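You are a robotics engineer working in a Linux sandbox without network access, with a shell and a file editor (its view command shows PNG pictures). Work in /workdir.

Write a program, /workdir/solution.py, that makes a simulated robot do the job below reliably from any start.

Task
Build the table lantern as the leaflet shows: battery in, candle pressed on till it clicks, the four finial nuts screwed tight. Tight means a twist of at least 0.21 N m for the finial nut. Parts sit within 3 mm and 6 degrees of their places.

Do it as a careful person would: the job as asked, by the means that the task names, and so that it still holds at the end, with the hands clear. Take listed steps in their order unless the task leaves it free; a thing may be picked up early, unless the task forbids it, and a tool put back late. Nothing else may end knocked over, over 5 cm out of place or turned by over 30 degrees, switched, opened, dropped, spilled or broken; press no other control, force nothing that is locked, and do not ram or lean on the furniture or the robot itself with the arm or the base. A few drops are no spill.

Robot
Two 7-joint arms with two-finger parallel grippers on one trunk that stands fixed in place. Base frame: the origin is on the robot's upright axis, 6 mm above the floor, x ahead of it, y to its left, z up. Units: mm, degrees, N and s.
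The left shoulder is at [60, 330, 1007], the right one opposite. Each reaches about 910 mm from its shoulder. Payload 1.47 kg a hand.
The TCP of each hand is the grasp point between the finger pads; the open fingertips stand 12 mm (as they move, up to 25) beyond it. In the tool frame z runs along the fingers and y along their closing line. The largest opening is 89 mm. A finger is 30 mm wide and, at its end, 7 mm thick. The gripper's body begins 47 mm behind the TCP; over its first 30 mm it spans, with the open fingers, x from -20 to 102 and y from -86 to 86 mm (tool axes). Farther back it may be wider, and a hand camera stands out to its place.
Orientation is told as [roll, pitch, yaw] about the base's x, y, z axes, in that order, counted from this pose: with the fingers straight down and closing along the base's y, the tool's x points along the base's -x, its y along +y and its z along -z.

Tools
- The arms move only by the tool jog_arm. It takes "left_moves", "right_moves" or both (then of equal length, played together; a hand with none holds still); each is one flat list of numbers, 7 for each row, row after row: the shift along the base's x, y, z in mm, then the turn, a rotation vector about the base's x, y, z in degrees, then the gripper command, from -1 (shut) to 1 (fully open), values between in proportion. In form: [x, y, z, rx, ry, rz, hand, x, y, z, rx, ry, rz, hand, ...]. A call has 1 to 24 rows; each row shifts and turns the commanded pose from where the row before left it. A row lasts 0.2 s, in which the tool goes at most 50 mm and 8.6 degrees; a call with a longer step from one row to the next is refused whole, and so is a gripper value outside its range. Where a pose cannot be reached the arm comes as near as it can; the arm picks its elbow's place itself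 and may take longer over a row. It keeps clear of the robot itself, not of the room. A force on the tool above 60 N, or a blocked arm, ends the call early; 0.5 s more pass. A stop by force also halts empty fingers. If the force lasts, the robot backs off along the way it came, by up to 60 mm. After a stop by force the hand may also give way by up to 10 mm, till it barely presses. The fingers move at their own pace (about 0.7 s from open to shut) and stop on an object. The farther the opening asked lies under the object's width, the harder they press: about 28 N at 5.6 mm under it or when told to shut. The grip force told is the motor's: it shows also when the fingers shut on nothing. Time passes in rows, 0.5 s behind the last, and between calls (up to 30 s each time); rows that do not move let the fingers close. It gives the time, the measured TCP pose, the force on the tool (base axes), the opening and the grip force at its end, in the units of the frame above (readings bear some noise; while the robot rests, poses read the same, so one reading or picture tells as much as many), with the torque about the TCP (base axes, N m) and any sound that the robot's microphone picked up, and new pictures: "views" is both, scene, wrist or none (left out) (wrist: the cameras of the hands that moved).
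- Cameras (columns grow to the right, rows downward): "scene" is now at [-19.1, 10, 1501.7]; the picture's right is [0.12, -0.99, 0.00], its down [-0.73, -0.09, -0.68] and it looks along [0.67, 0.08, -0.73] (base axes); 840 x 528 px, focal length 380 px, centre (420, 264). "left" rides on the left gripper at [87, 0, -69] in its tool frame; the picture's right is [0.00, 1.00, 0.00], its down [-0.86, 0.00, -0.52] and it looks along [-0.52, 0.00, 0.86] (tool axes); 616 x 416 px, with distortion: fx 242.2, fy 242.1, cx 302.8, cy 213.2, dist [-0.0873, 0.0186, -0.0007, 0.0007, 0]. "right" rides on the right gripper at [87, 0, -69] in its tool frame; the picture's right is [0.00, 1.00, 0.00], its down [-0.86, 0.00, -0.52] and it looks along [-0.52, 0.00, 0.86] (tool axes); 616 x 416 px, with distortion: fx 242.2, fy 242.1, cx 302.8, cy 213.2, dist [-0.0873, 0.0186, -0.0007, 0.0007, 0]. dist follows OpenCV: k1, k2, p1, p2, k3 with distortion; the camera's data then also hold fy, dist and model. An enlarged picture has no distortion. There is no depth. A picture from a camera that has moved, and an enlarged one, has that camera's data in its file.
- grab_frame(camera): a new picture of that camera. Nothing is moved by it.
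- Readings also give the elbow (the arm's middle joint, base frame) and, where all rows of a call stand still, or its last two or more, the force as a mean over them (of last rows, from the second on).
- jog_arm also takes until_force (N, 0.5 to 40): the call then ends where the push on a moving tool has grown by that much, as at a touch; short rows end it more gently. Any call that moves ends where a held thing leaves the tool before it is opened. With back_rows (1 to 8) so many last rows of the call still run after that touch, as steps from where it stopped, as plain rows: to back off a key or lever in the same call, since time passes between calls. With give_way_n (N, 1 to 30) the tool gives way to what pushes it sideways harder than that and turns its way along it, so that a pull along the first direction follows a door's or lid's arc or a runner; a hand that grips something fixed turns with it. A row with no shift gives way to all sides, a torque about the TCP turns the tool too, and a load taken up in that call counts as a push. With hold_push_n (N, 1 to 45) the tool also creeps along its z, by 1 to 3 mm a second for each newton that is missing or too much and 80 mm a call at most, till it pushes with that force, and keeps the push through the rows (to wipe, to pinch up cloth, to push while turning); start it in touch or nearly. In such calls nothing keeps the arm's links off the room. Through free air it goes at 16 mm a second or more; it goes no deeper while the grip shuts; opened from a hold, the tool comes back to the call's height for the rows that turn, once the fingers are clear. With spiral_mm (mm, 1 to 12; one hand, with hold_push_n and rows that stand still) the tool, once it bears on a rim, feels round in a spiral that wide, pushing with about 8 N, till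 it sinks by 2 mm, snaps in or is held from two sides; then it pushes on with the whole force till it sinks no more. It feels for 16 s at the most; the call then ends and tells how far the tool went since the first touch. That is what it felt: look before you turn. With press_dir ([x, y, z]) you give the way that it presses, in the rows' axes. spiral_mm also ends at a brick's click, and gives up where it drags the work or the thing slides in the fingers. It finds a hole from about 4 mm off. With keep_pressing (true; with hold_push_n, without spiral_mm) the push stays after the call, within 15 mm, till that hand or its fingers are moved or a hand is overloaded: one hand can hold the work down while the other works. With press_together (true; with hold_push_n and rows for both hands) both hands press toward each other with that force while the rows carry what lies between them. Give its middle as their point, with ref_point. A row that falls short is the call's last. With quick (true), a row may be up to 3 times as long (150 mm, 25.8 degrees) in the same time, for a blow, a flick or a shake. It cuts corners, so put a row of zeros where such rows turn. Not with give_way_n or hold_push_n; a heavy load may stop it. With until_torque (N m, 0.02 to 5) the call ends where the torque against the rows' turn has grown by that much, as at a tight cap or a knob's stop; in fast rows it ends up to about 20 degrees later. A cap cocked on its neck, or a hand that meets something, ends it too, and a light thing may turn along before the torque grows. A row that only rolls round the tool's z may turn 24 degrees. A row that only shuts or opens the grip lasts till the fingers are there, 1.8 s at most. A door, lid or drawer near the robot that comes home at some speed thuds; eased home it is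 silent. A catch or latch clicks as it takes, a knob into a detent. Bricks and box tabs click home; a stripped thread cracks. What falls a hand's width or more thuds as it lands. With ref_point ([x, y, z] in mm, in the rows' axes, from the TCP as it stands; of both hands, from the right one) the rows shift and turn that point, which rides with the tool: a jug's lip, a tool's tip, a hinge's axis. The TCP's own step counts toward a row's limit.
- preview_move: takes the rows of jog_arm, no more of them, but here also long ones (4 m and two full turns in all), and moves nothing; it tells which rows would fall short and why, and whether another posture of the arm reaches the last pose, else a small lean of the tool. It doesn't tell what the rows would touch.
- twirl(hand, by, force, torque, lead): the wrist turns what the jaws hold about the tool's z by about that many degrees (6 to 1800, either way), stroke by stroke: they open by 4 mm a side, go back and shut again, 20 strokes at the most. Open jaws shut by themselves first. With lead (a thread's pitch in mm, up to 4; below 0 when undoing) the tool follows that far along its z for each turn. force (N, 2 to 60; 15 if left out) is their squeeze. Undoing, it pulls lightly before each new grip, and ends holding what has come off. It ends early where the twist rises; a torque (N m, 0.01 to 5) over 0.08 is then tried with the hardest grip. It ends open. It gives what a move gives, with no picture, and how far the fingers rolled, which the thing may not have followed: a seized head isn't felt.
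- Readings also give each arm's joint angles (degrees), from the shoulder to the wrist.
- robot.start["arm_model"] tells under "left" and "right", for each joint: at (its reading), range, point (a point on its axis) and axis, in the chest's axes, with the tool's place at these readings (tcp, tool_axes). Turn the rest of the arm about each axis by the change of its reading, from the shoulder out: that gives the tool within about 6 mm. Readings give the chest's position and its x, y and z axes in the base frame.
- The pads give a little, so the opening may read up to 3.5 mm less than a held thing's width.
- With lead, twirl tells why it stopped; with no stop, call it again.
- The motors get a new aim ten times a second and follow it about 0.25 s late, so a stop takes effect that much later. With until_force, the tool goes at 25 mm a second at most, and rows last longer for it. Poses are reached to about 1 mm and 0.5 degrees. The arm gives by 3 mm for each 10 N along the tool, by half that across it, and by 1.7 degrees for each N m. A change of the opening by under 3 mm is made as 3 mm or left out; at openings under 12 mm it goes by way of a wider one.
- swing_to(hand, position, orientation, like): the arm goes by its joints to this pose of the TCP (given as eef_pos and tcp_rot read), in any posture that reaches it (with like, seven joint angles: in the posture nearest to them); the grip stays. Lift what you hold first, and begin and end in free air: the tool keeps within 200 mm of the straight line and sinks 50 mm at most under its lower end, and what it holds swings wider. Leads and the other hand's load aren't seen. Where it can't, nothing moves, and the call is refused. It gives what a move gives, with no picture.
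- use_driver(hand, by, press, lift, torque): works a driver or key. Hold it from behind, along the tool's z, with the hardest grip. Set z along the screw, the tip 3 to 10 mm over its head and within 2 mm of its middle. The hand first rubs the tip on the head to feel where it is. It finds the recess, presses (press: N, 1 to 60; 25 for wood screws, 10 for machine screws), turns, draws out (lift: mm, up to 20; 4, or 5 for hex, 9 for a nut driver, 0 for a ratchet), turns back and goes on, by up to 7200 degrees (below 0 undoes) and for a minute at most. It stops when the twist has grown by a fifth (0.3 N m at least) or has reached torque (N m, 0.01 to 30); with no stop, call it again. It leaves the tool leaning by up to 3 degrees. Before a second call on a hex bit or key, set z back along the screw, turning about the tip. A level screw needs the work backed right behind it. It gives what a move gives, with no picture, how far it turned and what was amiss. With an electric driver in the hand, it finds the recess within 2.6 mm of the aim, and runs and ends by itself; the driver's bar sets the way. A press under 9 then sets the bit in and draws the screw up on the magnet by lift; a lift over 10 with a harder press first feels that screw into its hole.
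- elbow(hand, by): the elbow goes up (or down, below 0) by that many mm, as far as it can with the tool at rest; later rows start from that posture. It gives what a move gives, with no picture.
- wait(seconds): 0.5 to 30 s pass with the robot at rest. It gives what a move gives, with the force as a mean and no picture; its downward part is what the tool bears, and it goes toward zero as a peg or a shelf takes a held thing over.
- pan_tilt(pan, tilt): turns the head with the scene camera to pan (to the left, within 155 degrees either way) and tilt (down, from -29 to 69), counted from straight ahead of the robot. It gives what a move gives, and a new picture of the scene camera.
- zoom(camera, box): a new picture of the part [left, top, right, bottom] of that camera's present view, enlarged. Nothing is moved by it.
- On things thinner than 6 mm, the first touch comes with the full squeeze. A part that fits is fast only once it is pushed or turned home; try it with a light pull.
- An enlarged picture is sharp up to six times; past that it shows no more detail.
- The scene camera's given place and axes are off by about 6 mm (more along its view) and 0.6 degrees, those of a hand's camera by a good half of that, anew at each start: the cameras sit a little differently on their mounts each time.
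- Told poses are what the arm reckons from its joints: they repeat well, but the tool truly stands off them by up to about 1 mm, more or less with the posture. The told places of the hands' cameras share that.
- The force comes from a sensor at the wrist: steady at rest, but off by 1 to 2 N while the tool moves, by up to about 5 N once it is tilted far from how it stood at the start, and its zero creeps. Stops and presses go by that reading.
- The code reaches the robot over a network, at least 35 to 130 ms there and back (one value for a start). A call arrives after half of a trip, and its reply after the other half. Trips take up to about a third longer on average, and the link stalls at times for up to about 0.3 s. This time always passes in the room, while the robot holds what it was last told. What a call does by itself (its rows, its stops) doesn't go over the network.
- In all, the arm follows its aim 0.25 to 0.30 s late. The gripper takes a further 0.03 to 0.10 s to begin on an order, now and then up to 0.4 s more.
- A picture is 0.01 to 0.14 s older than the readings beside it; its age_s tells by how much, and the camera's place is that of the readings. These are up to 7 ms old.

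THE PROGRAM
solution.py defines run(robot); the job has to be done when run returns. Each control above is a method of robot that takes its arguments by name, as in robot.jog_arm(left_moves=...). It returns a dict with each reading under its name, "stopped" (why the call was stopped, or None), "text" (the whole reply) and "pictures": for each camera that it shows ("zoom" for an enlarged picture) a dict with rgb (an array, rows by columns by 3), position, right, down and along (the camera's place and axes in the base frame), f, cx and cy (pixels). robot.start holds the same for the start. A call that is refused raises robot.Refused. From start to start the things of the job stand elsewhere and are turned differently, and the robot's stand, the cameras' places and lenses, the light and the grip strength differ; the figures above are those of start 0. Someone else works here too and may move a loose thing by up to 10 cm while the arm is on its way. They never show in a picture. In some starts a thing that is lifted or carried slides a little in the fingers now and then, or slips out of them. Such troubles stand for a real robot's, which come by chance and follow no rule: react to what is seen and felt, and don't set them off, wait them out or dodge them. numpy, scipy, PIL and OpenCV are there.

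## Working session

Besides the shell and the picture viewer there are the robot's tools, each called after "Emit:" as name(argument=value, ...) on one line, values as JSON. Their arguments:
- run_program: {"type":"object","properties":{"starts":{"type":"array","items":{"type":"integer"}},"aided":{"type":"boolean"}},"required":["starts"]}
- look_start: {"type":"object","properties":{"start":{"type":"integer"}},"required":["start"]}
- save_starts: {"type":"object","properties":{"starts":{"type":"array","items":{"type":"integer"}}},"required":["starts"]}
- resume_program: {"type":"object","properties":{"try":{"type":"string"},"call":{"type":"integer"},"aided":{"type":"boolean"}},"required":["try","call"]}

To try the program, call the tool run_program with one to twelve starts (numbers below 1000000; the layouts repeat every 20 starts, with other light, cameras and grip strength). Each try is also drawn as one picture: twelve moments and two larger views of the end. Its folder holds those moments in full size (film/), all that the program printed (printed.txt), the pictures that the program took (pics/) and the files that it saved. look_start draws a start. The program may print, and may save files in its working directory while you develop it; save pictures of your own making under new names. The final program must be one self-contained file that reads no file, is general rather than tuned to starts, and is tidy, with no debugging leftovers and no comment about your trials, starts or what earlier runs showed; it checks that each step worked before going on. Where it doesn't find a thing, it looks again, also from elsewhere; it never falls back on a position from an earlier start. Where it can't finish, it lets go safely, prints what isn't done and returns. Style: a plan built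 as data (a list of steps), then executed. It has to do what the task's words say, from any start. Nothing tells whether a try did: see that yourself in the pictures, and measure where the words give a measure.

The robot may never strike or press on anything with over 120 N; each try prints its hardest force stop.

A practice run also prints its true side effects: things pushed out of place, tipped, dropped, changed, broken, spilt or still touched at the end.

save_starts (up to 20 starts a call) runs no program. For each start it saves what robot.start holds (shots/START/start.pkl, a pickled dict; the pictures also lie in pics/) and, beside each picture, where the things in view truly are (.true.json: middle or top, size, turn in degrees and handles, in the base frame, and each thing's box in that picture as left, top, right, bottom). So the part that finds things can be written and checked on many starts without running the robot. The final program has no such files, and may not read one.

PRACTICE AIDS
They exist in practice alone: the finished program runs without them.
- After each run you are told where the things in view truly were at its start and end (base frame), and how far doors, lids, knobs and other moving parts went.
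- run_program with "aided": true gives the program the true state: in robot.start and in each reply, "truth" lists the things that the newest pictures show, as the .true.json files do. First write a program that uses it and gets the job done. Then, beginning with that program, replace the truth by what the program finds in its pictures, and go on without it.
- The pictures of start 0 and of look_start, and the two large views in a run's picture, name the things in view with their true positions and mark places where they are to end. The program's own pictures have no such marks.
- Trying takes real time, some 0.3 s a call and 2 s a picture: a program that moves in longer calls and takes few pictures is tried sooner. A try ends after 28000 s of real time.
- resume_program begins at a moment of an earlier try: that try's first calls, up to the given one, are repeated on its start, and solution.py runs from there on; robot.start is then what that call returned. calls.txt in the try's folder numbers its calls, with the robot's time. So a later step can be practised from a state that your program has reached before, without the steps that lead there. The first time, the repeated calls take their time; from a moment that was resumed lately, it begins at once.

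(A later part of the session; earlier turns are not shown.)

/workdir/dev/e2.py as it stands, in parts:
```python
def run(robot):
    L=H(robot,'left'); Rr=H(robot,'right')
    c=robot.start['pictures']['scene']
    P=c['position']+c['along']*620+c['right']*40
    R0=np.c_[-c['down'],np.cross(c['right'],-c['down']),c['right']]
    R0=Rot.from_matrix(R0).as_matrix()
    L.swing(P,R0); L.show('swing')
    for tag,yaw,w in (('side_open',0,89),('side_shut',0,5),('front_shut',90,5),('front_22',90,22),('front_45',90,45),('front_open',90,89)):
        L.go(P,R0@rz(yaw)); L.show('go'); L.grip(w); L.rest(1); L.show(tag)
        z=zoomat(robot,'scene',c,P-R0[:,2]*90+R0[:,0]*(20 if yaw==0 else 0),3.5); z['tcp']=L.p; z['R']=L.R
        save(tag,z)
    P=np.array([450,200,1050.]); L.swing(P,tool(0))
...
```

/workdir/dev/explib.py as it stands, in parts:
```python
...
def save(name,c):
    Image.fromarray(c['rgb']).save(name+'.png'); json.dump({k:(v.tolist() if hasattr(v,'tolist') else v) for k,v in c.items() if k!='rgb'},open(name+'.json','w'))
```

View /tmp/m.png

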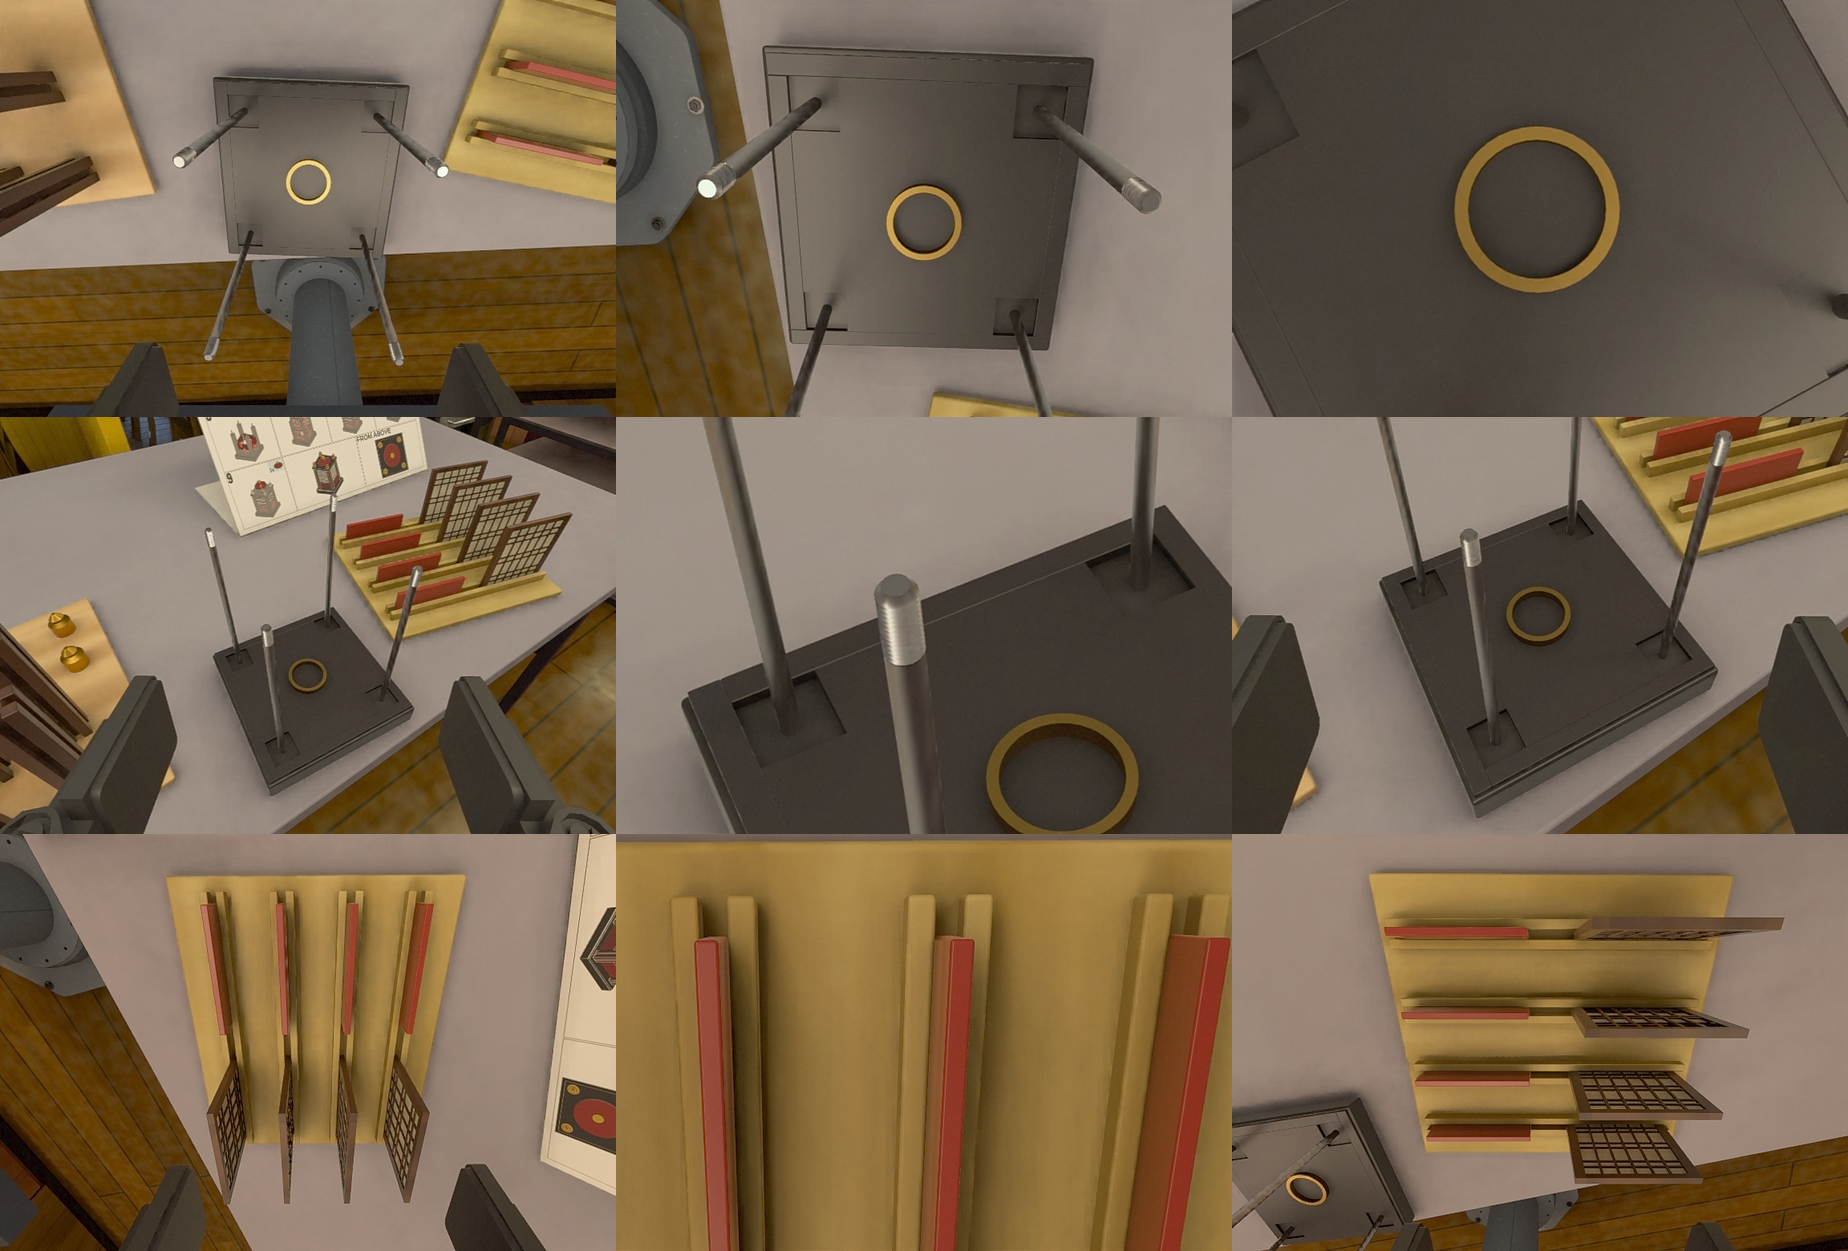

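```bash
mkdir -p /workdir/dev/src; cd /workdir/dev/src; cat > 10_geometry.py <<'EOF'
# ---------------------------------------------------------------- poses (4 x 4, mm and degrees)

UP = np.array([0.0, 0.0, 1.0])


def shift(x=0.0, y=0.0, z=0.0):
    pose = np.eye(4)
    pose[:3, 3] = x, y, z
    return pose


def turn(x=0.0, y=0.0, z=0.0):
    pose = np.eye(4)
    pose[:3, :3] = Rotation.from_rotvec([x, y, z], degrees=True).as_matrix()
    return pose


def from_vector(vector):
    return shift(*vector[:3]) @ turn(*vector[3:])


def to_vector(pose):
    return np.r_[pose[:3, 3], Rotation.from_matrix(pose[:3, :3]).as_rotvec(degrees=True)]


def upright(x, y, z, yaw=0.0):
    return shift(x, y, z) @ turn(z=yaw)


def carry(pose, points):
    return np.asarray(points, float) @ pose[:3, :3].T + pose[:3, 3]


def yaw_of(pose):
    return np.degrees(np.arctan2(pose[1, 0], pose[0, 0]))


def tilt_of(pose):
    return np.degrees(np.arccos(np.clip(pose[2, 2], -1, 1)))


def wrap(angle, period=360.0):
    return (angle + period / 2) % period - period / 2


def step_between(start, end):
    """The shift and the rotation vector, in the base's axes, that lead from one pose to another."""
    rotation = Rotation.from_matrix(end[:3, :3] @ start[:3, :3].T)
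    return np.r_[end[:3, 3] - start[:3, 3], rotation.as_rotvec(degrees=True)]


def stepped(pose, step):
    moved = turn(*step[3:]) @ pose
    moved[:3, 3] = pose[:3, 3] + step[:3]
    return moved


class Unknown:
    """A pose under estimation, with a prior of six standard deviations along its own axes."""

    def __init__(self, pose=None, spread=(0,) * 6):
        self.pose = np.eye(4) if pose is None else pose.copy()
        self.prior = self.pose.copy()
        self.spread = np.array(spread, float)

    def expect(self, spread, pose=None):
        Unknown.__init__(self, self.pose if pose is None else pose, spread)
        return self


# ---------------------------------------------------------------- shapes: edges to look for, solids that hide them

class Shape:
    def __init__(self, pitch=3.0):
        self.pitch = pitch
        self.edges = np.zeros((0, 7))
        self.cones, self.boxes, self.drums = [], [], []

    def _add(self, points, tangents, weight):
        self.edges = np.r_[self.edges, np.c_[points, tangents, np.full(len(points), weight)]]
        return self

    def _along(self, a, b):
        length = np.linalg.norm(b - a)
        count = max(2, round(length / self.pitch))
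        margin = min(0.25, 1.0 / length)
        shares = margin + (1 - 2 * margin) * (np.arange(count) + 0.5) / count
        return a + shares[:, None] * (b - a), np.tile((b - a) / length, (count, 1))

    def line(self, a, b, weight=1.0):
        return self._add(*self._along(np.array(a, float), np.array(b, float)), weight)

    def loop(self, corners, weight=1.0):
        for a, b in zip(corners, corners[1:] + corners[:1]):
            self.line(a, b, weight)
        return self

    def rectangle(self, length, width, z, x=0.0, y=0.0, weight=1.0):
        return self.loop([(x + i * length / 2, y + j * width / 2, z) for i, j in CORNERS], weight)

    def ring(self, radius, z, x=0.0, y=0.0, weight=1.0):
        count = max(14, round(2 * np.pi * radius / self.pitch))
        angles = 2 * np.pi * np.arange(count) / count
        cos, sin = np.cos(angles), np.sin(angles)
        return self._add(np.c_[x + radius * cos, y + radius * sin, np.full(count, z)], np.c_[-sin, cos, 0 * cos], weight)

    def solid(self, low, high):
        self.boxes.append((np.array(low, float), np.array(high, float)))
        return self

    def block(self, length, width, bottom, top, x=0.0, y=0.0, foot=0.5):
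        self.rectangle(length, width, top, x, y).rectangle(length, width, bottom, x, y, foot)
        for i, j in CORNERS:
            self.line((x + i * length / 2, y + j * width / 2, bottom), (x + i * length / 2, y + j * width / 2, top))
        return self.solid((x - length / 2, y - width / 2, bottom), (x + length / 2, y + width / 2, top))

    def lathe(self, profile, x=0.0, y=0.0):
        """A turned body from (radius, height, weight of the edge there) rows, bottom to top."""
        for radius, z, weight in profile:
            if weight:
                self.ring(radius, z, x, y, weight)
        for (r0, z0, _), (r1, z1, _) in zip(profile, profile[1:]):
            if z1 > z0:
                self.cones.append((x, y, r0, z0, r1, z1))
                shares = np.linspace(0, 1, 2 if r0 == r1 else 4)
                for s, t in zip(shares, shares[1:]):
                    self.drums.append((x, y, r0 + (r1 - r0) * (s if r1 > r0 else t), z0 + (z1 - z0) * s, z0 + (z1 - z0) * t))
        return self

    def outline(self, eye):
        """Rows of point, tangent and weight: the fixed edges, and the round sides' outlines as seen from eye."""
        rows = [self.edges]
        for x, y, r0, z0, r1, z1 in self.cones:
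            cosine = (r0 + (r1 - r0) / (z1 - z0) * (eye[2] - z0)) / max(np.hypot(eye[0] - x, eye[1] - y), 1e-6)
            if abs(cosine) < 0.95 and z1 - z0 > 2.5:
                for side in (-1, 1):
                    angle = np.arctan2(eye[1] - y, eye[0] - x) + side * np.arccos(cosine)
                    out = np.array([np.cos(angle), np.sin(angle), 0.0])
                    points, tangents = self._along(r0 * out + (x, y, z0), r1 * out + (x, y, z1))
                    rows.append(np.c_[points, tangents, np.ones(len(points))])
        return np.concatenate(rows)

    def hides(self, points, eye, grow):
        """Which of the points are hidden from eye by the solids, each made larger by grow."""
        rays = eye - points
        rays[np.abs(rays) < 1e-9] = 1e-9
        hidden = np.zeros(len(points), bool)
        for low, high in self.boxes:
            a, b = (low - grow - points) / rays, (high + grow - points) / rays
            hidden |= np.maximum(np.minimum(a, b).max(1), 0) < np.minimum(np.maximum(a, b).min(1), 1)
        flat = (rays[:, :2] ** 2).sum(1)
        for x, y, radius, bottom, top in self.drums:
            off = points[:, :2] - (x, y)
            middle = -(off * rays[:, :2]).sum(1) / flat
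            half = np.sqrt(np.maximum(middle ** 2 - ((off ** 2).sum(1) - (radius + grow) ** 2) / flat, 0))
            a, b = (bottom - grow - points[:, 2]) / rays[:, 2], (top + grow - points[:, 2]) / rays[:, 2]
            enter = np.maximum(np.maximum(np.minimum(a, b), middle - half), 0)
            hidden |= enter < np.minimum(np.minimum(np.maximum(a, b), middle + half), 1)
        return hidden

    def gaps(self, points):
        """Each point's distance from the solids."""
        gaps = np.full(len(points), np.inf)
        for low, high in self.boxes:
            gaps = np.minimum(gaps, np.linalg.norm(np.maximum(np.maximum(low - points, points - high), 0), axis=1))
        for x, y, radius, bottom, top in self.drums:
            across = np.maximum(np.hypot(points[:, 0] - x, points[:, 1] - y) - radius, 0)
            gaps = np.minimum(gaps, np.hypot(across, np.maximum(np.maximum(bottom - points[:, 2], points[:, 2] - top), 0)))
        return gaps

    def bounds(self):
        lows = [low for low, _ in self.boxes] + [(x - r, y - r, z) for x, y, r, z, _ in self.drums]
        highs = [high for _, high in self.boxes] + [(x + r, y + r, z) for x, y, r, _, z in self.drums]
        return np.min(lows, 0), np.max(highs, 0)

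    def corners(self):
        return np.array(list(itertools.product(*zip(*self.bounds()))))


class Body(Unknown):
    """A shape at a pose in the base frame."""

    def __init__(self, shape, pose=None, spread=(0,) * 6):
        super().__init__(pose, spread)
        self.shape = shape

    @property
    def place(self):
        return self.pose[:3, 3]

    def corners(self):
        return carry(self.pose, self.shape.corners())

    def gaps(self, points):
        return self.shape.gaps(carry(inv(self.pose), points))

    def hides(self, points, eye, grow):
        back = inv(self.pose)
        return self.shape.hides(carry(back, points), carry(back, eye), grow)
EOF
cat > 00_head.py <<'EOF'
"""Builds the table lantern of the leaflet.

Every part is found by fitting its shape to the edges in the cameras' pictures. The job is a list of
steps (PLAN); each step is checked by sight and touch before the next one begins.
"""
import itertools
from dataclasses import dataclass

import cv2
import numpy as np
from numpy.linalg import inv, norm
from scipy.spatial.transform import Rotation

CORNERS = [(1, 1), (1, -1), (-1, -1), (-1, 1)]


EOF
cat > 30_vision.py <<'EOF'
# ---------------------------------------------------------------- seeing: edge search and edge fit

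class View:
    """An enlarged (undistorted) picture. Its true pose is told pose, then mount error, then the arm's sag."""

    def __init__(self, picture, mount, screens=()):
        self.told = camera_pose(picture)
        self.mount, self.sag, self.screens = mount, Unknown(), list(screens)
        self.focal = picture["f"]
        self.centre = np.array([picture["cx"], picture["cy"]]) - 0.5
        self.rgb = np.asarray(picture["rgb"])
        self.size = np.array(self.rgb.shape[1::-1])
        self.tones = np.log(self.rgb.astype(np.float32) + 30)
        smooth = cv2.GaussianBlur(self.tones, (0, 0), 1.0)
        self.grain = max(0.0025, float(np.median(norm(smooth[:, 2:] - smooth[:, :-2], axis=2))) / 2)
        self._maps = {}

    @property
    def pose(self):
        return self.told @ self.mount.pose @ self.sag.pose

    def pixels(self, points):
        seen = carry(inv(self.pose), points)
        return self.centre + self.focal * seen[..., :2] / np.maximum(seen[..., 2:], 1.0)

    def scale(self, point):
        """Pixels for each mm at this point."""
        return self.focal / max(carry(inv(self.pose), point)[2], 30.0)

    def inside(self, pixels, margin=3):
        return ((pixels > margin) & (pixels < self.size - 1 - margin)).all(-1)

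    def normals(self, points, tangents):
        along = self.pixels(points + 0.1 * tangents) - self.pixels(points)
        return along[:, ::-1] * (1, -1) / np.maximum(norm(along, axis=1, keepdims=True), 1e-9)

    def visible(self, body, others=(), framed=True):
        """The body's edge rows, in its own frame, that nothing known hides."""
        eye = self.pose[:3, 3]
        own_eye = carry(inv(body.pose), eye)
        rows = body.shape.outline(own_eye)
        rows = rows[(rows[:, 6] > 0) & ~body.shape.hides(rows[:, :3], own_eye, -0.25)]
        if framed:
            rows = rows[self.inside(self.pixels(carry(body.pose, rows[:, :3])))]
        points = carry(body.pose, rows[:, :3])
        hidden = np.zeros(len(rows), bool)
        for other in others:
            if other is not body:
                hidden |= other.hides(points, eye, -0.25)
        for screen in self.screens:
            hidden |= screen.hides(points, eye, 0.0)
        return rows[~hidden]

    def edges_near(self, points, tangents, reach):
        """Along each point's normal: the normal, and the places and strengths of the four strongest edges."""
        centres, normals = self.pixels(points), self.normals(points, tangents)
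        offsets = np.arange(-np.ceil(reach) - 3, np.ceil(reach) + 3.1, 0.5, dtype=np.float32)
        profile = 0
        for side in (-2.4, -1.2, 0, 1.2, 2.4):
            spots = (centres + side * normals[:, ::-1] * (1, -1))[:, None] + offsets[:, None] * normals[:, None]
            profile = profile + cv2.remap(self.rgb.astype(np.float32), spots.astype(np.float32), None,
                                          cv2.INTER_LINEAR, borderMode=cv2.BORDER_REPLICATE) / 5
        profile = cv2.GaussianBlur(profile, (9, 1), 1.5)
        level = (profile[:, 2:] + profile[:, :-2]) / 2 + 30
        slope = norm(profile[:, 2:] - profile[:, :-2], axis=2)
        before, here, after = slope[:, :-2], slope[:, 1:-1], slope[:, 2:]
        contrast = np.where((here > before) & (here >= after), here / level.mean(2)[:, 1:-1], 0)
        places = offsets[2:-2] + 0.25 * (before - after) / np.minimum(before - 2 * here + after, -1e-9)
        best = np.argsort(-contrast, axis=1)[:, :4]
        contrast, places = np.take_along_axis(contrast, best, 1), np.take_along_axis(places, best, 1)
        strength = contrast ** 2 / (contrast ** 2 + (4 * self.grain) ** 2)
        strength *= np.sqrt(contrast / np.maximum(contrast[:, :1], 1e-9))
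        return normals, (normals * centres).sum(1, keepdims=True) + places, strength

    def edge_maps(self, slack):
        """For twelve directions of the normal: how clear an edge lies within slack pixels."""
        slack = int(np.clip(round(slack), 1, 12))
        if slack not in self._maps:
            smooth = cv2.GaussianBlur(self.tones, (0, 0), 1.0)
            across, down = (cv2.Sobel(smooth, -1, *order, scale=1 / 8) for order in ((1, 0), (0, 1)))
            xx, xy, yy = (cv2.GaussianBlur((a * b).sum(2), (0, 0), 1.0)
                          for a, b in ((across, across), (across, down), (down, down)))
            energy = xx + yy + (4 * self.grain) ** 2
            disc = cv2.getStructuringElement(cv2.MORPH_ELLIPSE, (2 * slack - 1,) * 2)
            maps = []
            for angle in np.arange(12) * np.pi / 6:
                match = np.maximum(((xx - yy) * np.cos(angle) + 2 * xy * np.sin(angle)) / energy, 0) ** 3
                maps.append(cv2.GaussianBlur(cv2.dilate(match.astype(np.float32), disc), (0, 0), 0.5 * slack))
            self._maps[slack] = np.array(maps)
        return self._maps[slack]

    def colour(self, points):
        """The median colour at those of the points that are in the picture, or None."""
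        pixels = self.pixels(points)
        pixels = np.round(pixels[self.inside(pixels, 0)]).astype(int)
        return np.median(self.rgb[pixels[:, 1], pixels[:, 0]], 0) if len(pixels) else None


def camera_pose(picture):
    pose = shift(*picture["position"])
    pose[:3, :3] = Rotation.from_matrix(np.c_[picture["right"], picture["down"], picture["along"]]).as_matrix()
    return pose


def search(view, shape, poses, radius, pitch, others=(), keep=4):
    """The best matches, as (score, pose), among the given poses shifted level by up to radius."""
    tile = min(radius, 25.0)
    steps = np.arange(-np.floor(tile / pitch), np.floor(tile / pitch) + 1) * pitch
    shifts = np.array([(x, y, 0) for x in steps for y in steps])
    count = int(np.ceil((radius - tile) / (2 * tile)))
    tiles = [2 * tile * np.array([i, j, 0]) for i in range(-count, count + 1) for j in range(-count, count + 1)]
    maps = view.edge_maps(0.7 * pitch * view.scale(poses[0][:3, 3]))
    matches = []
    for pose, corner in itertools.product(poses, tiles):
        body = Body(shape, shift(*corner) @ pose)
        if norm(corner) > radius + 1.4 * tile or not view.inside(view.pixels(body.corners().mean(0)), -60):
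            continue
        whole = view.visible(body, framed=False)
        rows = view.visible(body, others, framed=False) if others else whole
        if len(rows) < 8:
            continue
        full = max(rows[:, 6].sum(), 0.5 * whole[:, 6].sum()) / rows[:, 6].sum()
        rows = rows[::1 + len(rows) // 160]
        points = carry(body.pose, rows[:, :3])
        normals = view.normals(points, rows[:, 3:6] @ body.pose[:3, :3].T)
        bins = np.round(np.arctan2(normals[:, 1], normals[:, 0]) * 12 / np.pi).astype(int) % 12
        pixels = view.pixels(points + shifts[:, None])
        framed = view.inside(pixels, 0)
        columns, lines = np.moveaxis(np.round(pixels * framed[..., None]).astype(int), -1, 0)
        scores = np.where(framed, maps[bins, lines, columns], 0.25) @ rows[:, 6] / rows[:, 6].sum() / full
        for index in np.argsort(-scores)[:6]:
            matches.append((scores[index], shift(*shifts[index]) @ body.pose))
    best = []
    for score, pose in sorted(matches, key=lambda match: -match[0]):
        apart = (norm(carry(pose, shape.corners()) - carry(other, shape.corners()), axis=1).max() for _, other in best)
        if all(distance > 3 * pitch for distance in apart):
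            best.append((score, pose))
            if len(best) == keep:
                break
    return best


def lever(points):
    """How points move for each mm and degree of a small step of their frame."""
    moves = np.zeros((len(points), 3, 6))
    moves[:, :, :3] = np.eye(3)
    moves[:, :, 3:] = np.radians(np.cross(np.eye(3), points[:, None]).transpose(0, 2, 1))
    return moves


def fit(views, bodies, others=(), slack=3.0):
    """Adjusts every Unknown with a spread (bodies, mounts, sags) till the bodies' edges lie on the pictures'."""
    unknowns = {id(u): u for u in [*bodies, *(v.mount for v in views), *(v.sag for v in views)] if u.spread.any()}
    slots = {key: slice(6 * i, 6 * i + 6) for i, key in enumerate(unknowns)}
    spread = np.maximum(np.concatenate([u.spread for u in unknowns.values()]), 1e-5)
    for share in (1, 0.55, 0.3, 0.15, 0.08, 0):
        sightings = []
        for view, body in itertools.product(views, bodies):
            rows = view.visible(body, [*bodies, *others])
            if len(rows) >= 4:
                points = carry(body.pose, rows[:, :3])
                blur = max(0.8, share * slack * view.scale(points.mean(0)))
                found = view.edges_near(points, rows[:, 3:6] @ body.pose[:3, :3].T, min(2.5 * blur, 40))
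                sightings.append((view, body, rows, blur, *found))
        for _ in range(4):
            matrix = np.diag(spread ** -2)
            vector = -np.concatenate([to_vector(inv(u.prior) @ u.pose) for u in unknowns.values()]) / spread ** 2
            for view, body, rows, blur, normals, places, strength in sightings:
                relative = inv(view.pose) @ body.pose
                seen = carry(relative, rows[:, :3])
                flat = seen[:, :2] / seen[:, 2:]
                misses = places - (normals * (view.centre + view.focal * flat)).sum(1, keepdims=True)
                likely = strength * np.exp(-0.5 * (misses / blur) ** 2)
                likely /= likely.sum(1, keepdims=True) + 0.15
                miss = (likely * misses).sum(1) / np.maximum(likely.sum(1), 1e-9)
                weight = rows[:, 6] * likely.sum(1) / (1 + len(rows) / 60) / (0.5 * blur) ** 2
                pull = view.focal / seen[:, 2:] * np.c_[normals, -(normals * flat).sum(1)]
                jacobian = np.zeros((len(rows), len(spread)))
                of_camera = -np.einsum("ni,nij->nj", pull, lever(seen))
                of_body = np.einsum("ni,nij->nj", pull @ relative[:3, :3], lever(rows[:, :3]))
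                for unknown, block in ((body, of_body), (view.mount, of_camera), (view.sag, of_camera)):
                    if id(unknown) in slots:
                        jacobian[:, slots[id(unknown)]] = block
                matrix += jacobian.T @ (weight[:, None] * jacobian)
                vector += jacobian.T @ (weight * miss)
            change = np.linalg.solve(matrix, vector)
            for key, unknown in unknowns.items():
                unknown.pose = unknown.pose @ from_vector(change[slots[key]])


def support(views, body, others=()):
    """The share of the body's visible edges that the pictures confirm (0 where too little of it is in view)."""
    confirmed, expected, whole = 0.0, 0.0, 0.0
    for view in views:
        rows = view.visible(body, others)
        whole = max(whole, view.visible(body, framed=False)[:, 6].sum())
        if len(rows) >= 4:
            points = carry(body.pose, rows[:, :3])
            leeway = max(1.0, 0.35 * view.scale(points.mean(0)))
            normals, places, strength = view.edges_near(points, rows[:, 3:6] @ body.pose[:3, :3].T, 2 * leeway)
            misses = places - (normals * view.pixels(points)).sum(1, keepdims=True)
            confirmed += rows[:, 6] @ (strength * np.exp(-0.5 * (misses / leeway) ** 2)).max(1)
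            expected += rows[:, 6].sum()
    return confirmed / max(expected, 0.25 * whole, 1e-9)
EOF
cd ..; cat > lib.py <<'EOF'
"""dev helper: loads the source pieces as one namespace, plus drawing."""
import glob, json, os
from PIL import Image
_here=os.path.dirname(os.path.abspath(__file__))
for _f in sorted(glob.glob(_here+'/src/*.py')): exec(compile(open(_f).read(),_f,'exec'))
np.set_printoptions(precision=2,suppress=True,linewidth=170)
def load(path):
    path=path.replace('.png','').replace('.json','')
    c=json.load(open(path+'.json')); c['rgb']=np.array(Image.open(path+'.png').convert('RGB')); return c
def overlay(view,bodies,others=(),k=2,gamma=0.7):
    im=cv2.resize((255*(view.rgb/255.)**gamma).astype(np.uint8),None,fx=k,fy=k,interpolation=cv2.INTER_CUBIC)
    for b in bodies:
        rows=view.visible(b,[*bodies,*others])
        for u,v in view.pixels(carry(b.pose,rows[:,:3])):
            cv2.circle(im,(int(round(((u+.5)*k-.5)*16)),int(round(((v+.5)*k-.5)*16))),18,(0,255,0),-1,cv2.LINE_AA,4)
    return im
def sheet(ims,cols=2,out='/tmp/m.png',scale=1):
    w=max(i.shape[1] for i in ims); h=max(i.shape[0] for i in ims)
    W=np.zeros((h*((len(ims)+cols-1)//cols),w*cols,3),np.uint8)
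    for k,i in enumerate(ims): W[(k//cols)*h:(k//cols)*h+i.shape[0],(k%cols)*w:(k%cols)*w+i.shape[1]]=i
    if scale!=1: W=cv2.resize(W,None,fx=scale,fy=scale,interpolation=cv2.INTER_AREA)
    Image.fromarray(W).save(out)
def fit_dims(make,dims,free,views,body,others=(),rounds=6,slack=1.5):
    """alternates pose fit and dimension fit"""
    dims=dict(dims)
    for it in range(rounds):
        body.shape=make(**dims); fit(views,[body],others,slack=slack if it<2 else 0.7)
        J=[];r=[];w=[]
        for v in views:
            eye=carry(inv(body.pose),v.pose[:3,3]); rows=body.shape.outline(eye); vis=v.visible(body,others)
            keys={tuple(x) for x in vis[:,:3]}; m=np.array([tuple(x) in keys for x in rows[:,:3]])
            if m.sum()<4: continue
            P=carry(body.pose,rows[m,:3]); blur=max(1.0,v.scale(P.mean(0))*slack*0.6**it)
            n,pl,st=v.edges_near(P,rows[m,3:6]@body.pose[:3,:3].T,2.5*blur); px=v.pixels(P)
            mis=pl-(n*px).sum(1,keepdims=True); lk=st*np.exp(-.5*(mis/blur)**2); lk/=lk.sum(1,keepdims=True)+.15
            cols=[]
            for f in free:
                for e in (1e-4,-1e-4):
                    r2=make(**{**dims,f:dims[f]+e}).outline(eye)
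                    if len(r2)==len(rows): break
                cols.append((n*(v.pixels(carry(body.pose,r2[m,:3]))-px)).sum(1)/e if len(r2)==len(rows) else np.zeros(m.sum()))
            for k in range(6):
                d=np.zeros(6); d[k]=1e-3
                cols.append((n*(v.pixels(carry(body.pose@from_vector(d),rows[m,:3]))-px)).sum(1)/1e-3*(body.spread[k]>0))
            J.append(np.array(cols).T); r.append((lk*mis).sum(1)/np.maximum(lk.sum(1),1e-9)); w.append(lk.sum(1))
        J=np.concatenate(J); r=np.concatenate(r); w=np.concatenate(w)
        d=np.linalg.solve(J.T@(w[:,None]*J)+0.5*np.eye(J.shape[1]),J.T@(w*r))
        for f,x in zip(free,d): dims[f]+=float(x)
        body.pose=body.pose@from_vector(d[len(free):])
    body.shape=make(**dims)
    return {k:round(v,2) for k,v in dims.items()}
EOF
cat > m_base.py <<'EOF'
from lib import *
import time
d='../runs/010_start7/'
def make(L=150,L2=147,h1=25,h=30,s=52,rr=3,ro=18.8,ri=15.8,hr=36,so=25,top=188,rt=2):
    S=Shape(4)
    S.block(L,L,0,h1).rectangle(L2,L2,h).solid((-L2/2,-L2/2,0),(L2/2,L2/2,h))
    S.pitch=2; S.ring(ro,hr).ring(ri,hr); S.pitch=4
    for i,j in CORNERS:
        S.rectangle(so,so,h,i*s,j*s,0.5)
        S.lathe([(rr,h,0),(rr,top-1,0),(rt,top,1)],i*s,j*s)
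    return S
mount=Unknown(spread=[3,3,3,.4,.4,.4])
names=sorted(glob.glob(d+'base[0-5]_*.png'))
views=[View(load(n),mount) for n in names]
sags={}
for n,v in zip(names,views): v.sag=sags.setdefault(os.path.basename(n)[4],Unknown(spread=[.4,.4,.4,.06,.06,.06]))
b=Body(make(),upright(575,34,750,-2),[10,10,10,.1,.1,5])
t=time.time(); fit(views,[b],slack=5); print(time.time()-t)
print(to_vector(b.pose),to_vector(mount.pose),support(views,b))
dims=dict(L=150,L2=147,h1=25,h=30,s=52,rr=3,ro=18.8,ri=15.8,hr=36,so=25,top=188,rt=2)
print(fit_dims(make,dims,[k for k in dims],views,b,rounds=8))
print(to_vector(b.pose),to_vector(mount.pose),support(views,b))
for k,s in sags.items(): print(k,to_vector(s.pose))
sheet([overlay(views[i],[b]) for i,n in enumerate(names) if any(x in n for x in ('1_low','5_low','5_tip','4_low'))],2,scale=0.8)
EOF
python3 m_base.py
```

```text
2.3761489391326904
[575.21  34.02 750.3   -0.1    0.05  -1.97] [ 0.85 -0.18 -2.86  0.15 -0.07  0.01] 0.7388895056419211
{'L': 148.92, 'L2': 146.58, 'h1': 21.6, 'h': 25.65, 's': 52.05, 'rr': 2.78, 'ro': 18.52, 'ri': 15.44, 'hr': 32.36, 'so': 23.08, 'top': 183.87, 'rt': 2.01}
[575.04  34.16 755.12  -0.06   0.1   -2.  ] [ 0.75 -0.31 -2.86  0.09 -0.06  0.01] 0.8284301036347085
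0 [-0.07 -0.15  0.24 -0.09 -0.04 -0.04]
1 [ 0.17 -0.05 -0.07 -0.02 -0.04 -0.02]
2 [-0.22  0.02 -0.05 -0.12  0.01  0.02]
3 [-0.15  0.21 -0.13 -0.05  0.02  0.01]
4 [-0.18  0.21  0.75  0.08  0.04  0.05]
5 [ 0.46 -0.24 -0.78  0.2   0.01 -0.02]
```

View /tmp/m.png

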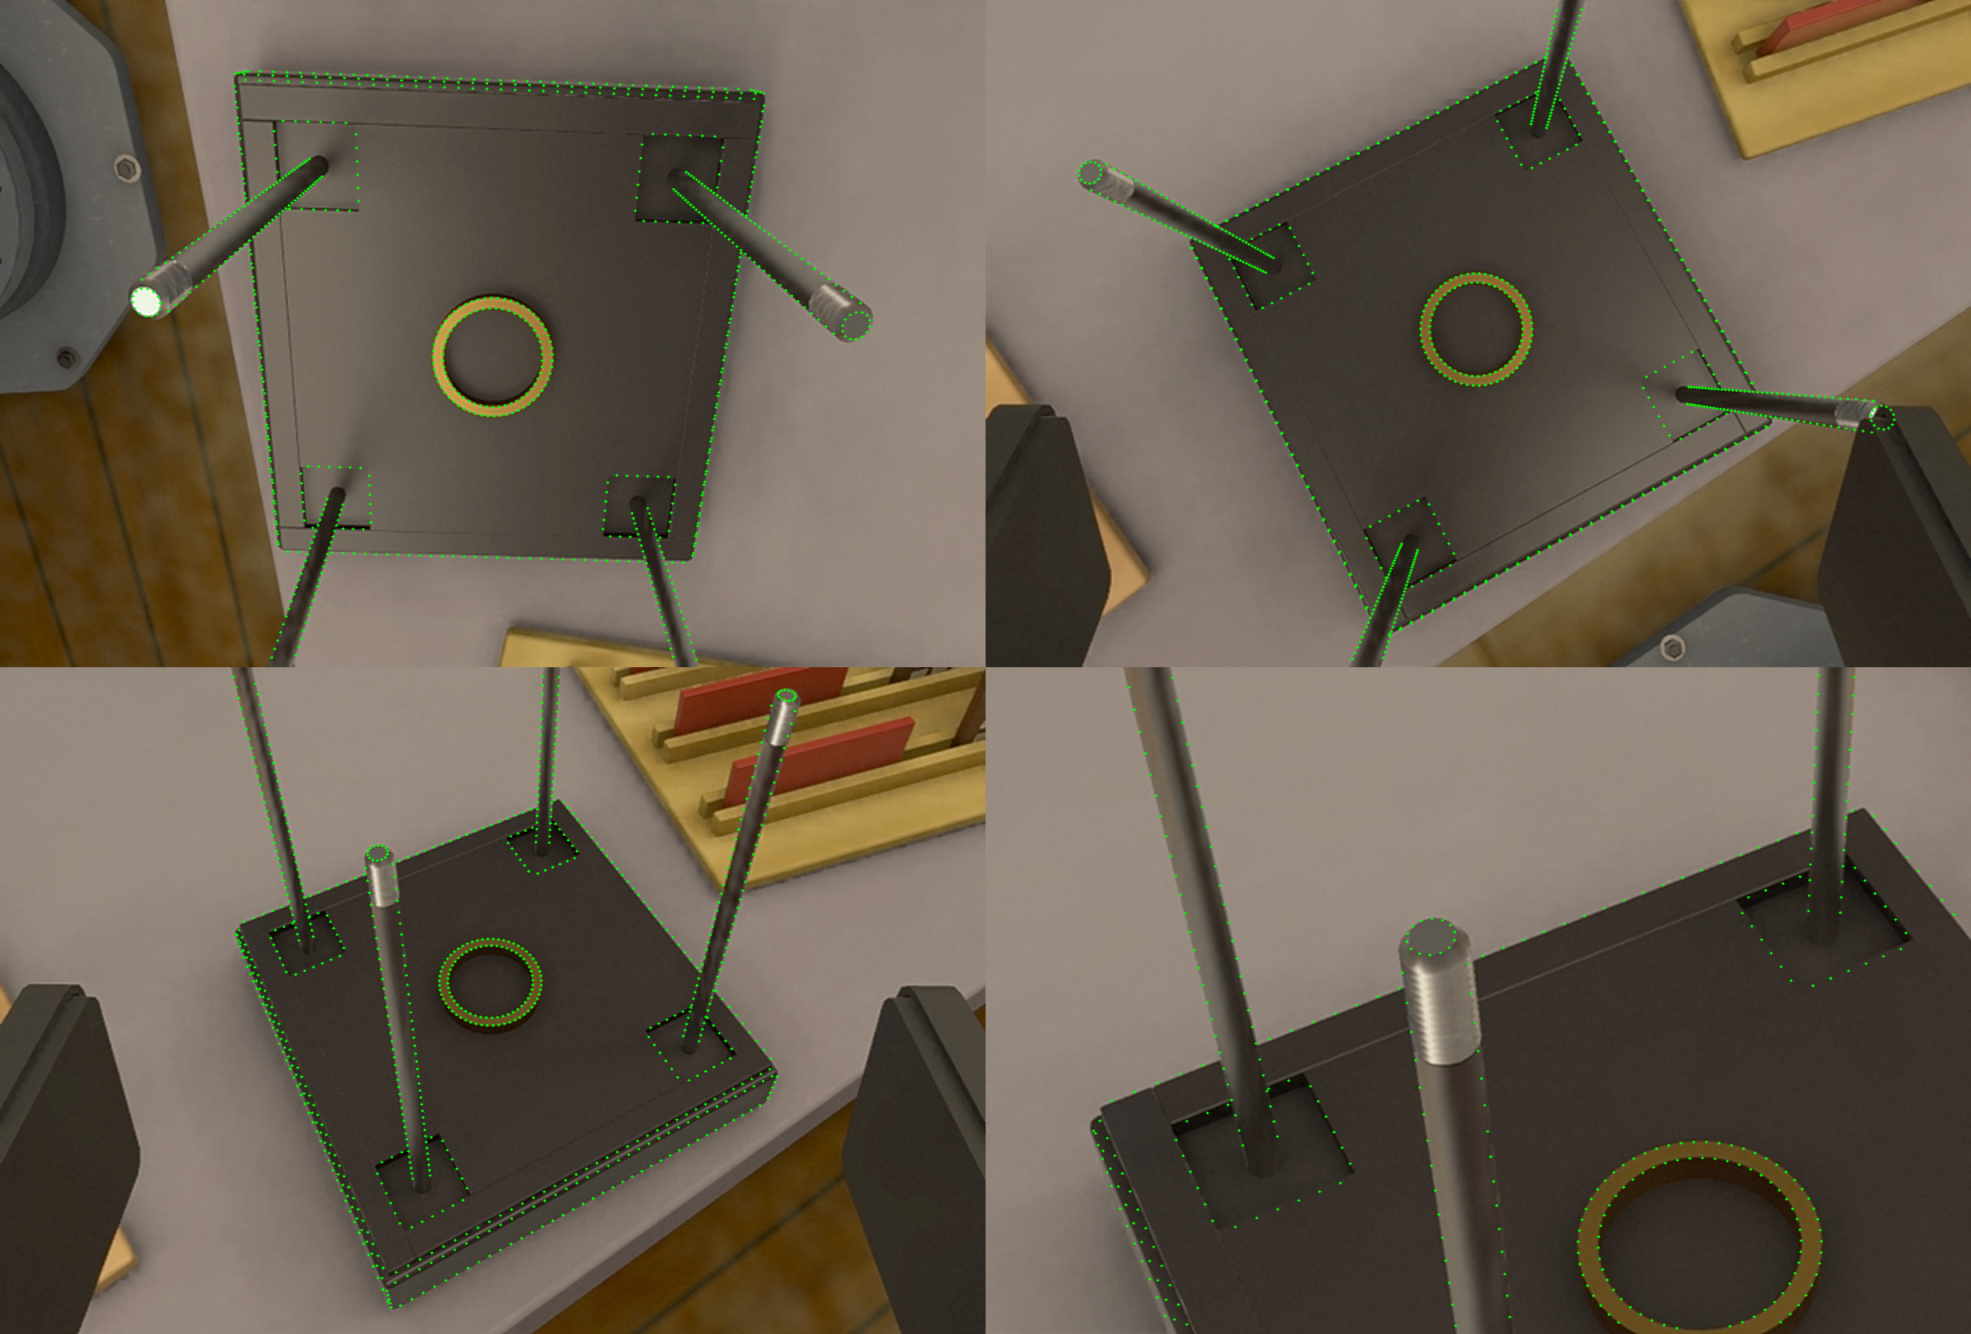

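```bash
cd /workdir/dev; cat > m_parts.py <<'EOF'
from lib import *
d='../runs/007_start7/'
mount=Unknown(from_vector([0.8,-0.3,-2.86,0.1,-0.06,0.01]))
V={n:View(load(d+n),mount) for n in 'post_a post_b frame_a nuts_a cand_a roof_a side_a side_b side_c'.split()}
T=upright(601,412,760.5,8)
def post(w=22,c=7.5,b=7.2,h=140):
    S=Shape(3)
    for i,j in CORNERS: S.block(c,c,0,h,i*(w-c)/2,j*(w-c)/2,foot=0.3)
    S.rectangle(b,b,h); return S.solid((-4.3,-4.3,0),(4.3,4.3,h))
def frame(L=136,t=10,s=52,rh=4,rc=33):
    S=Shape(3).block(L,L,0,t).ring(rc,t)
    for i,j in CORNERS: S.ring(rh,t,i*s,j*s)
    return S
def nut(r=10,h=14,r1=4.5,h1=18,r2=6.3,h2=21,r3=1.7,h3=28):
    return Shape(1.5).lathe([(r,0,.7),(r,h,1),(r1,h1,0),(r2,h2,1),(r3,h3,1)])
def battery(r=15,h=20,rb=5,hb=21): return Shape(2).lathe([(r,0,.7),(r,h,1)]).ring(rb,hb)
def candle(r=20,h=55,rf=3.7,hf=62,ht=73): return Shape(2).lathe([(r,0,.7),(r,h,1)]).lathe([(1.5,h,0),(rf,hf,0),(.6,ht,0)])
def roof(r=45,h0=7,h1=10,rk=11,h2=29,h3=43): return Shape(3).lathe([(r,h0,.7),(r,h1,1),(8,h2,0)]).lathe([(rk,h2,.6),(rk,h3,1)])
import inspect
out=[]
def go(make,names,xyz,spread,free=None,rad=10):
    dims={k:p.default for k,p in inspect.signature(make).parameters.items()}
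    vs=[V[n] for n in names]; b=Body(make(),T@shift(*xyz))
    m=search(vs[0],b.shape,[b.pose],rad,1.0); b.expect(spread,m[0][1])
    fit(vs,[b],slack=3)
    print(make.__name__,round(m[0][0],2),fit_dims(make,dims,free or list(dims),vs,b,rounds=8,slack=2),to_vector(inv(T)@b.pose),round(support(vs,b),2))
    return b
r=[5,5,.3,0,0,0]; q=[5,5,.3,0,0,3]
p1=go(post,['post_a','frame_a'],(18,-108,0),q,['w','c','b','h'],6)
p2=go(post,['post_b'],(-47,-173,0),q,['w','c','b'],6)
f=go(frame,['frame_a','side_c'],(0,0,8),q)
n=go(nut,['nuts_a','side_b','cand_a'],(175,-190,0),r)
n2=go(nut,['nuts_a','side_b','cand_a'],(117,-190,0),r)
n3=go(nut,['nuts_a','cand_a'],(175,-130,0),r,['r'])
n4=go(nut,['nuts_a','cand_a'],(117,-130,0),r,['r'])
b=go(battery,['cand_a','side_b','side_a'],(175,-63,0),r)
c=go(candle,['cand_a','side_b'],(105,-60,0),r,rad=20)
ro=go(roof,['roof_a','side_a','cand_a'],(150,24,0),r)
al=[p1,p2,f,n,n2,n3,n4,b,c,ro]
sheet([overlay(V[k],al) for k in ('post_a','side_a','side_b','side_c')],2,scale=0.75)
EOF
python3 m_parts.py
```

```text
post 0.5 {'w': 21.77, 'c': 7.7, 'b': 7.32, 'h': 140.04} [  18.89 -108.3    -0.16   -0.      0.     -0.63] 0.88
post 0.49 {'w': 21.79, 'c': 7.67, 'b': 7.11, 'h': 140} [ -46.62 -172.96   -0.07   -0.     -0.     -0.28] 0.82
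frame 0.73 {'L': 136.07, 't': 10.27, 's': 52.17, 'rh': 3.81, 'rc': 34.56} [-0.61  0.43  6.75  0.   -0.   -0.29] 0.8
nut 0.21 {'r': 11.21, 'h': 16.01, 'r1': 6.15, 'h1': 19.43, 'r2': 7.23, 'h2': 23.0, 'r3': 1.88, 'h3': 29.16} [ 159.21 -193.5    -1.03   -0.     -0.      0.  ] 0.62
nut 0.22 {'r': 10.28, 'h': 12.31, 'r1': 4.5, 'h1': 18.0, 'r2': 7.66, 'h2': 19.45, 'r3': 2.9, 'h3': 25.16} [ 102.96 -190.23   -0.     -0.     -0.     -0.  ] 0.49
nut 0.16 {'r': 10.21, 'h': 14, 'r1': 4.5, 'h1': 18, 'r2': 6.3, 'h2': 21, 'r3': 1.7, 'h3': 28} [ 160.33 -134.01   -0.17    0.     -0.      0.  ] 0.4
nut 0.3 {'r': 9.14, 'h': 14, 'r1': 4.5, 'h1': 18, 'r2': 6.3, 'h2': 21, 'r3': 1.7, 'h3': 28} [ 106.03 -132.17    0.08   -0.     -0.      0.  ] 0.49
battery 0.84 {'r': 14.84, 'h': 20.63, 'rb': 4.91, 'hb': 22.04} [174.88 -63.42  -1.02   0.     0.     0.  ] 0.77
candle 0.34 {'r': 22.22, 'h': 54.94, 'rf': 5.14, 'hf': 65.64, 'ht': 76.52} [109.57 -63.65  -0.78  -0.    -0.     0.  ] 0.62
roof 0.8 {'r': 45.44, 'h0': 9.08, 'h1': 9.1, 'rk': 10.89, 'h2': 27.23, 'h3': 42.8} [149.64  24.25  -0.83  -0.     0.    -0.  ] 0.78
```

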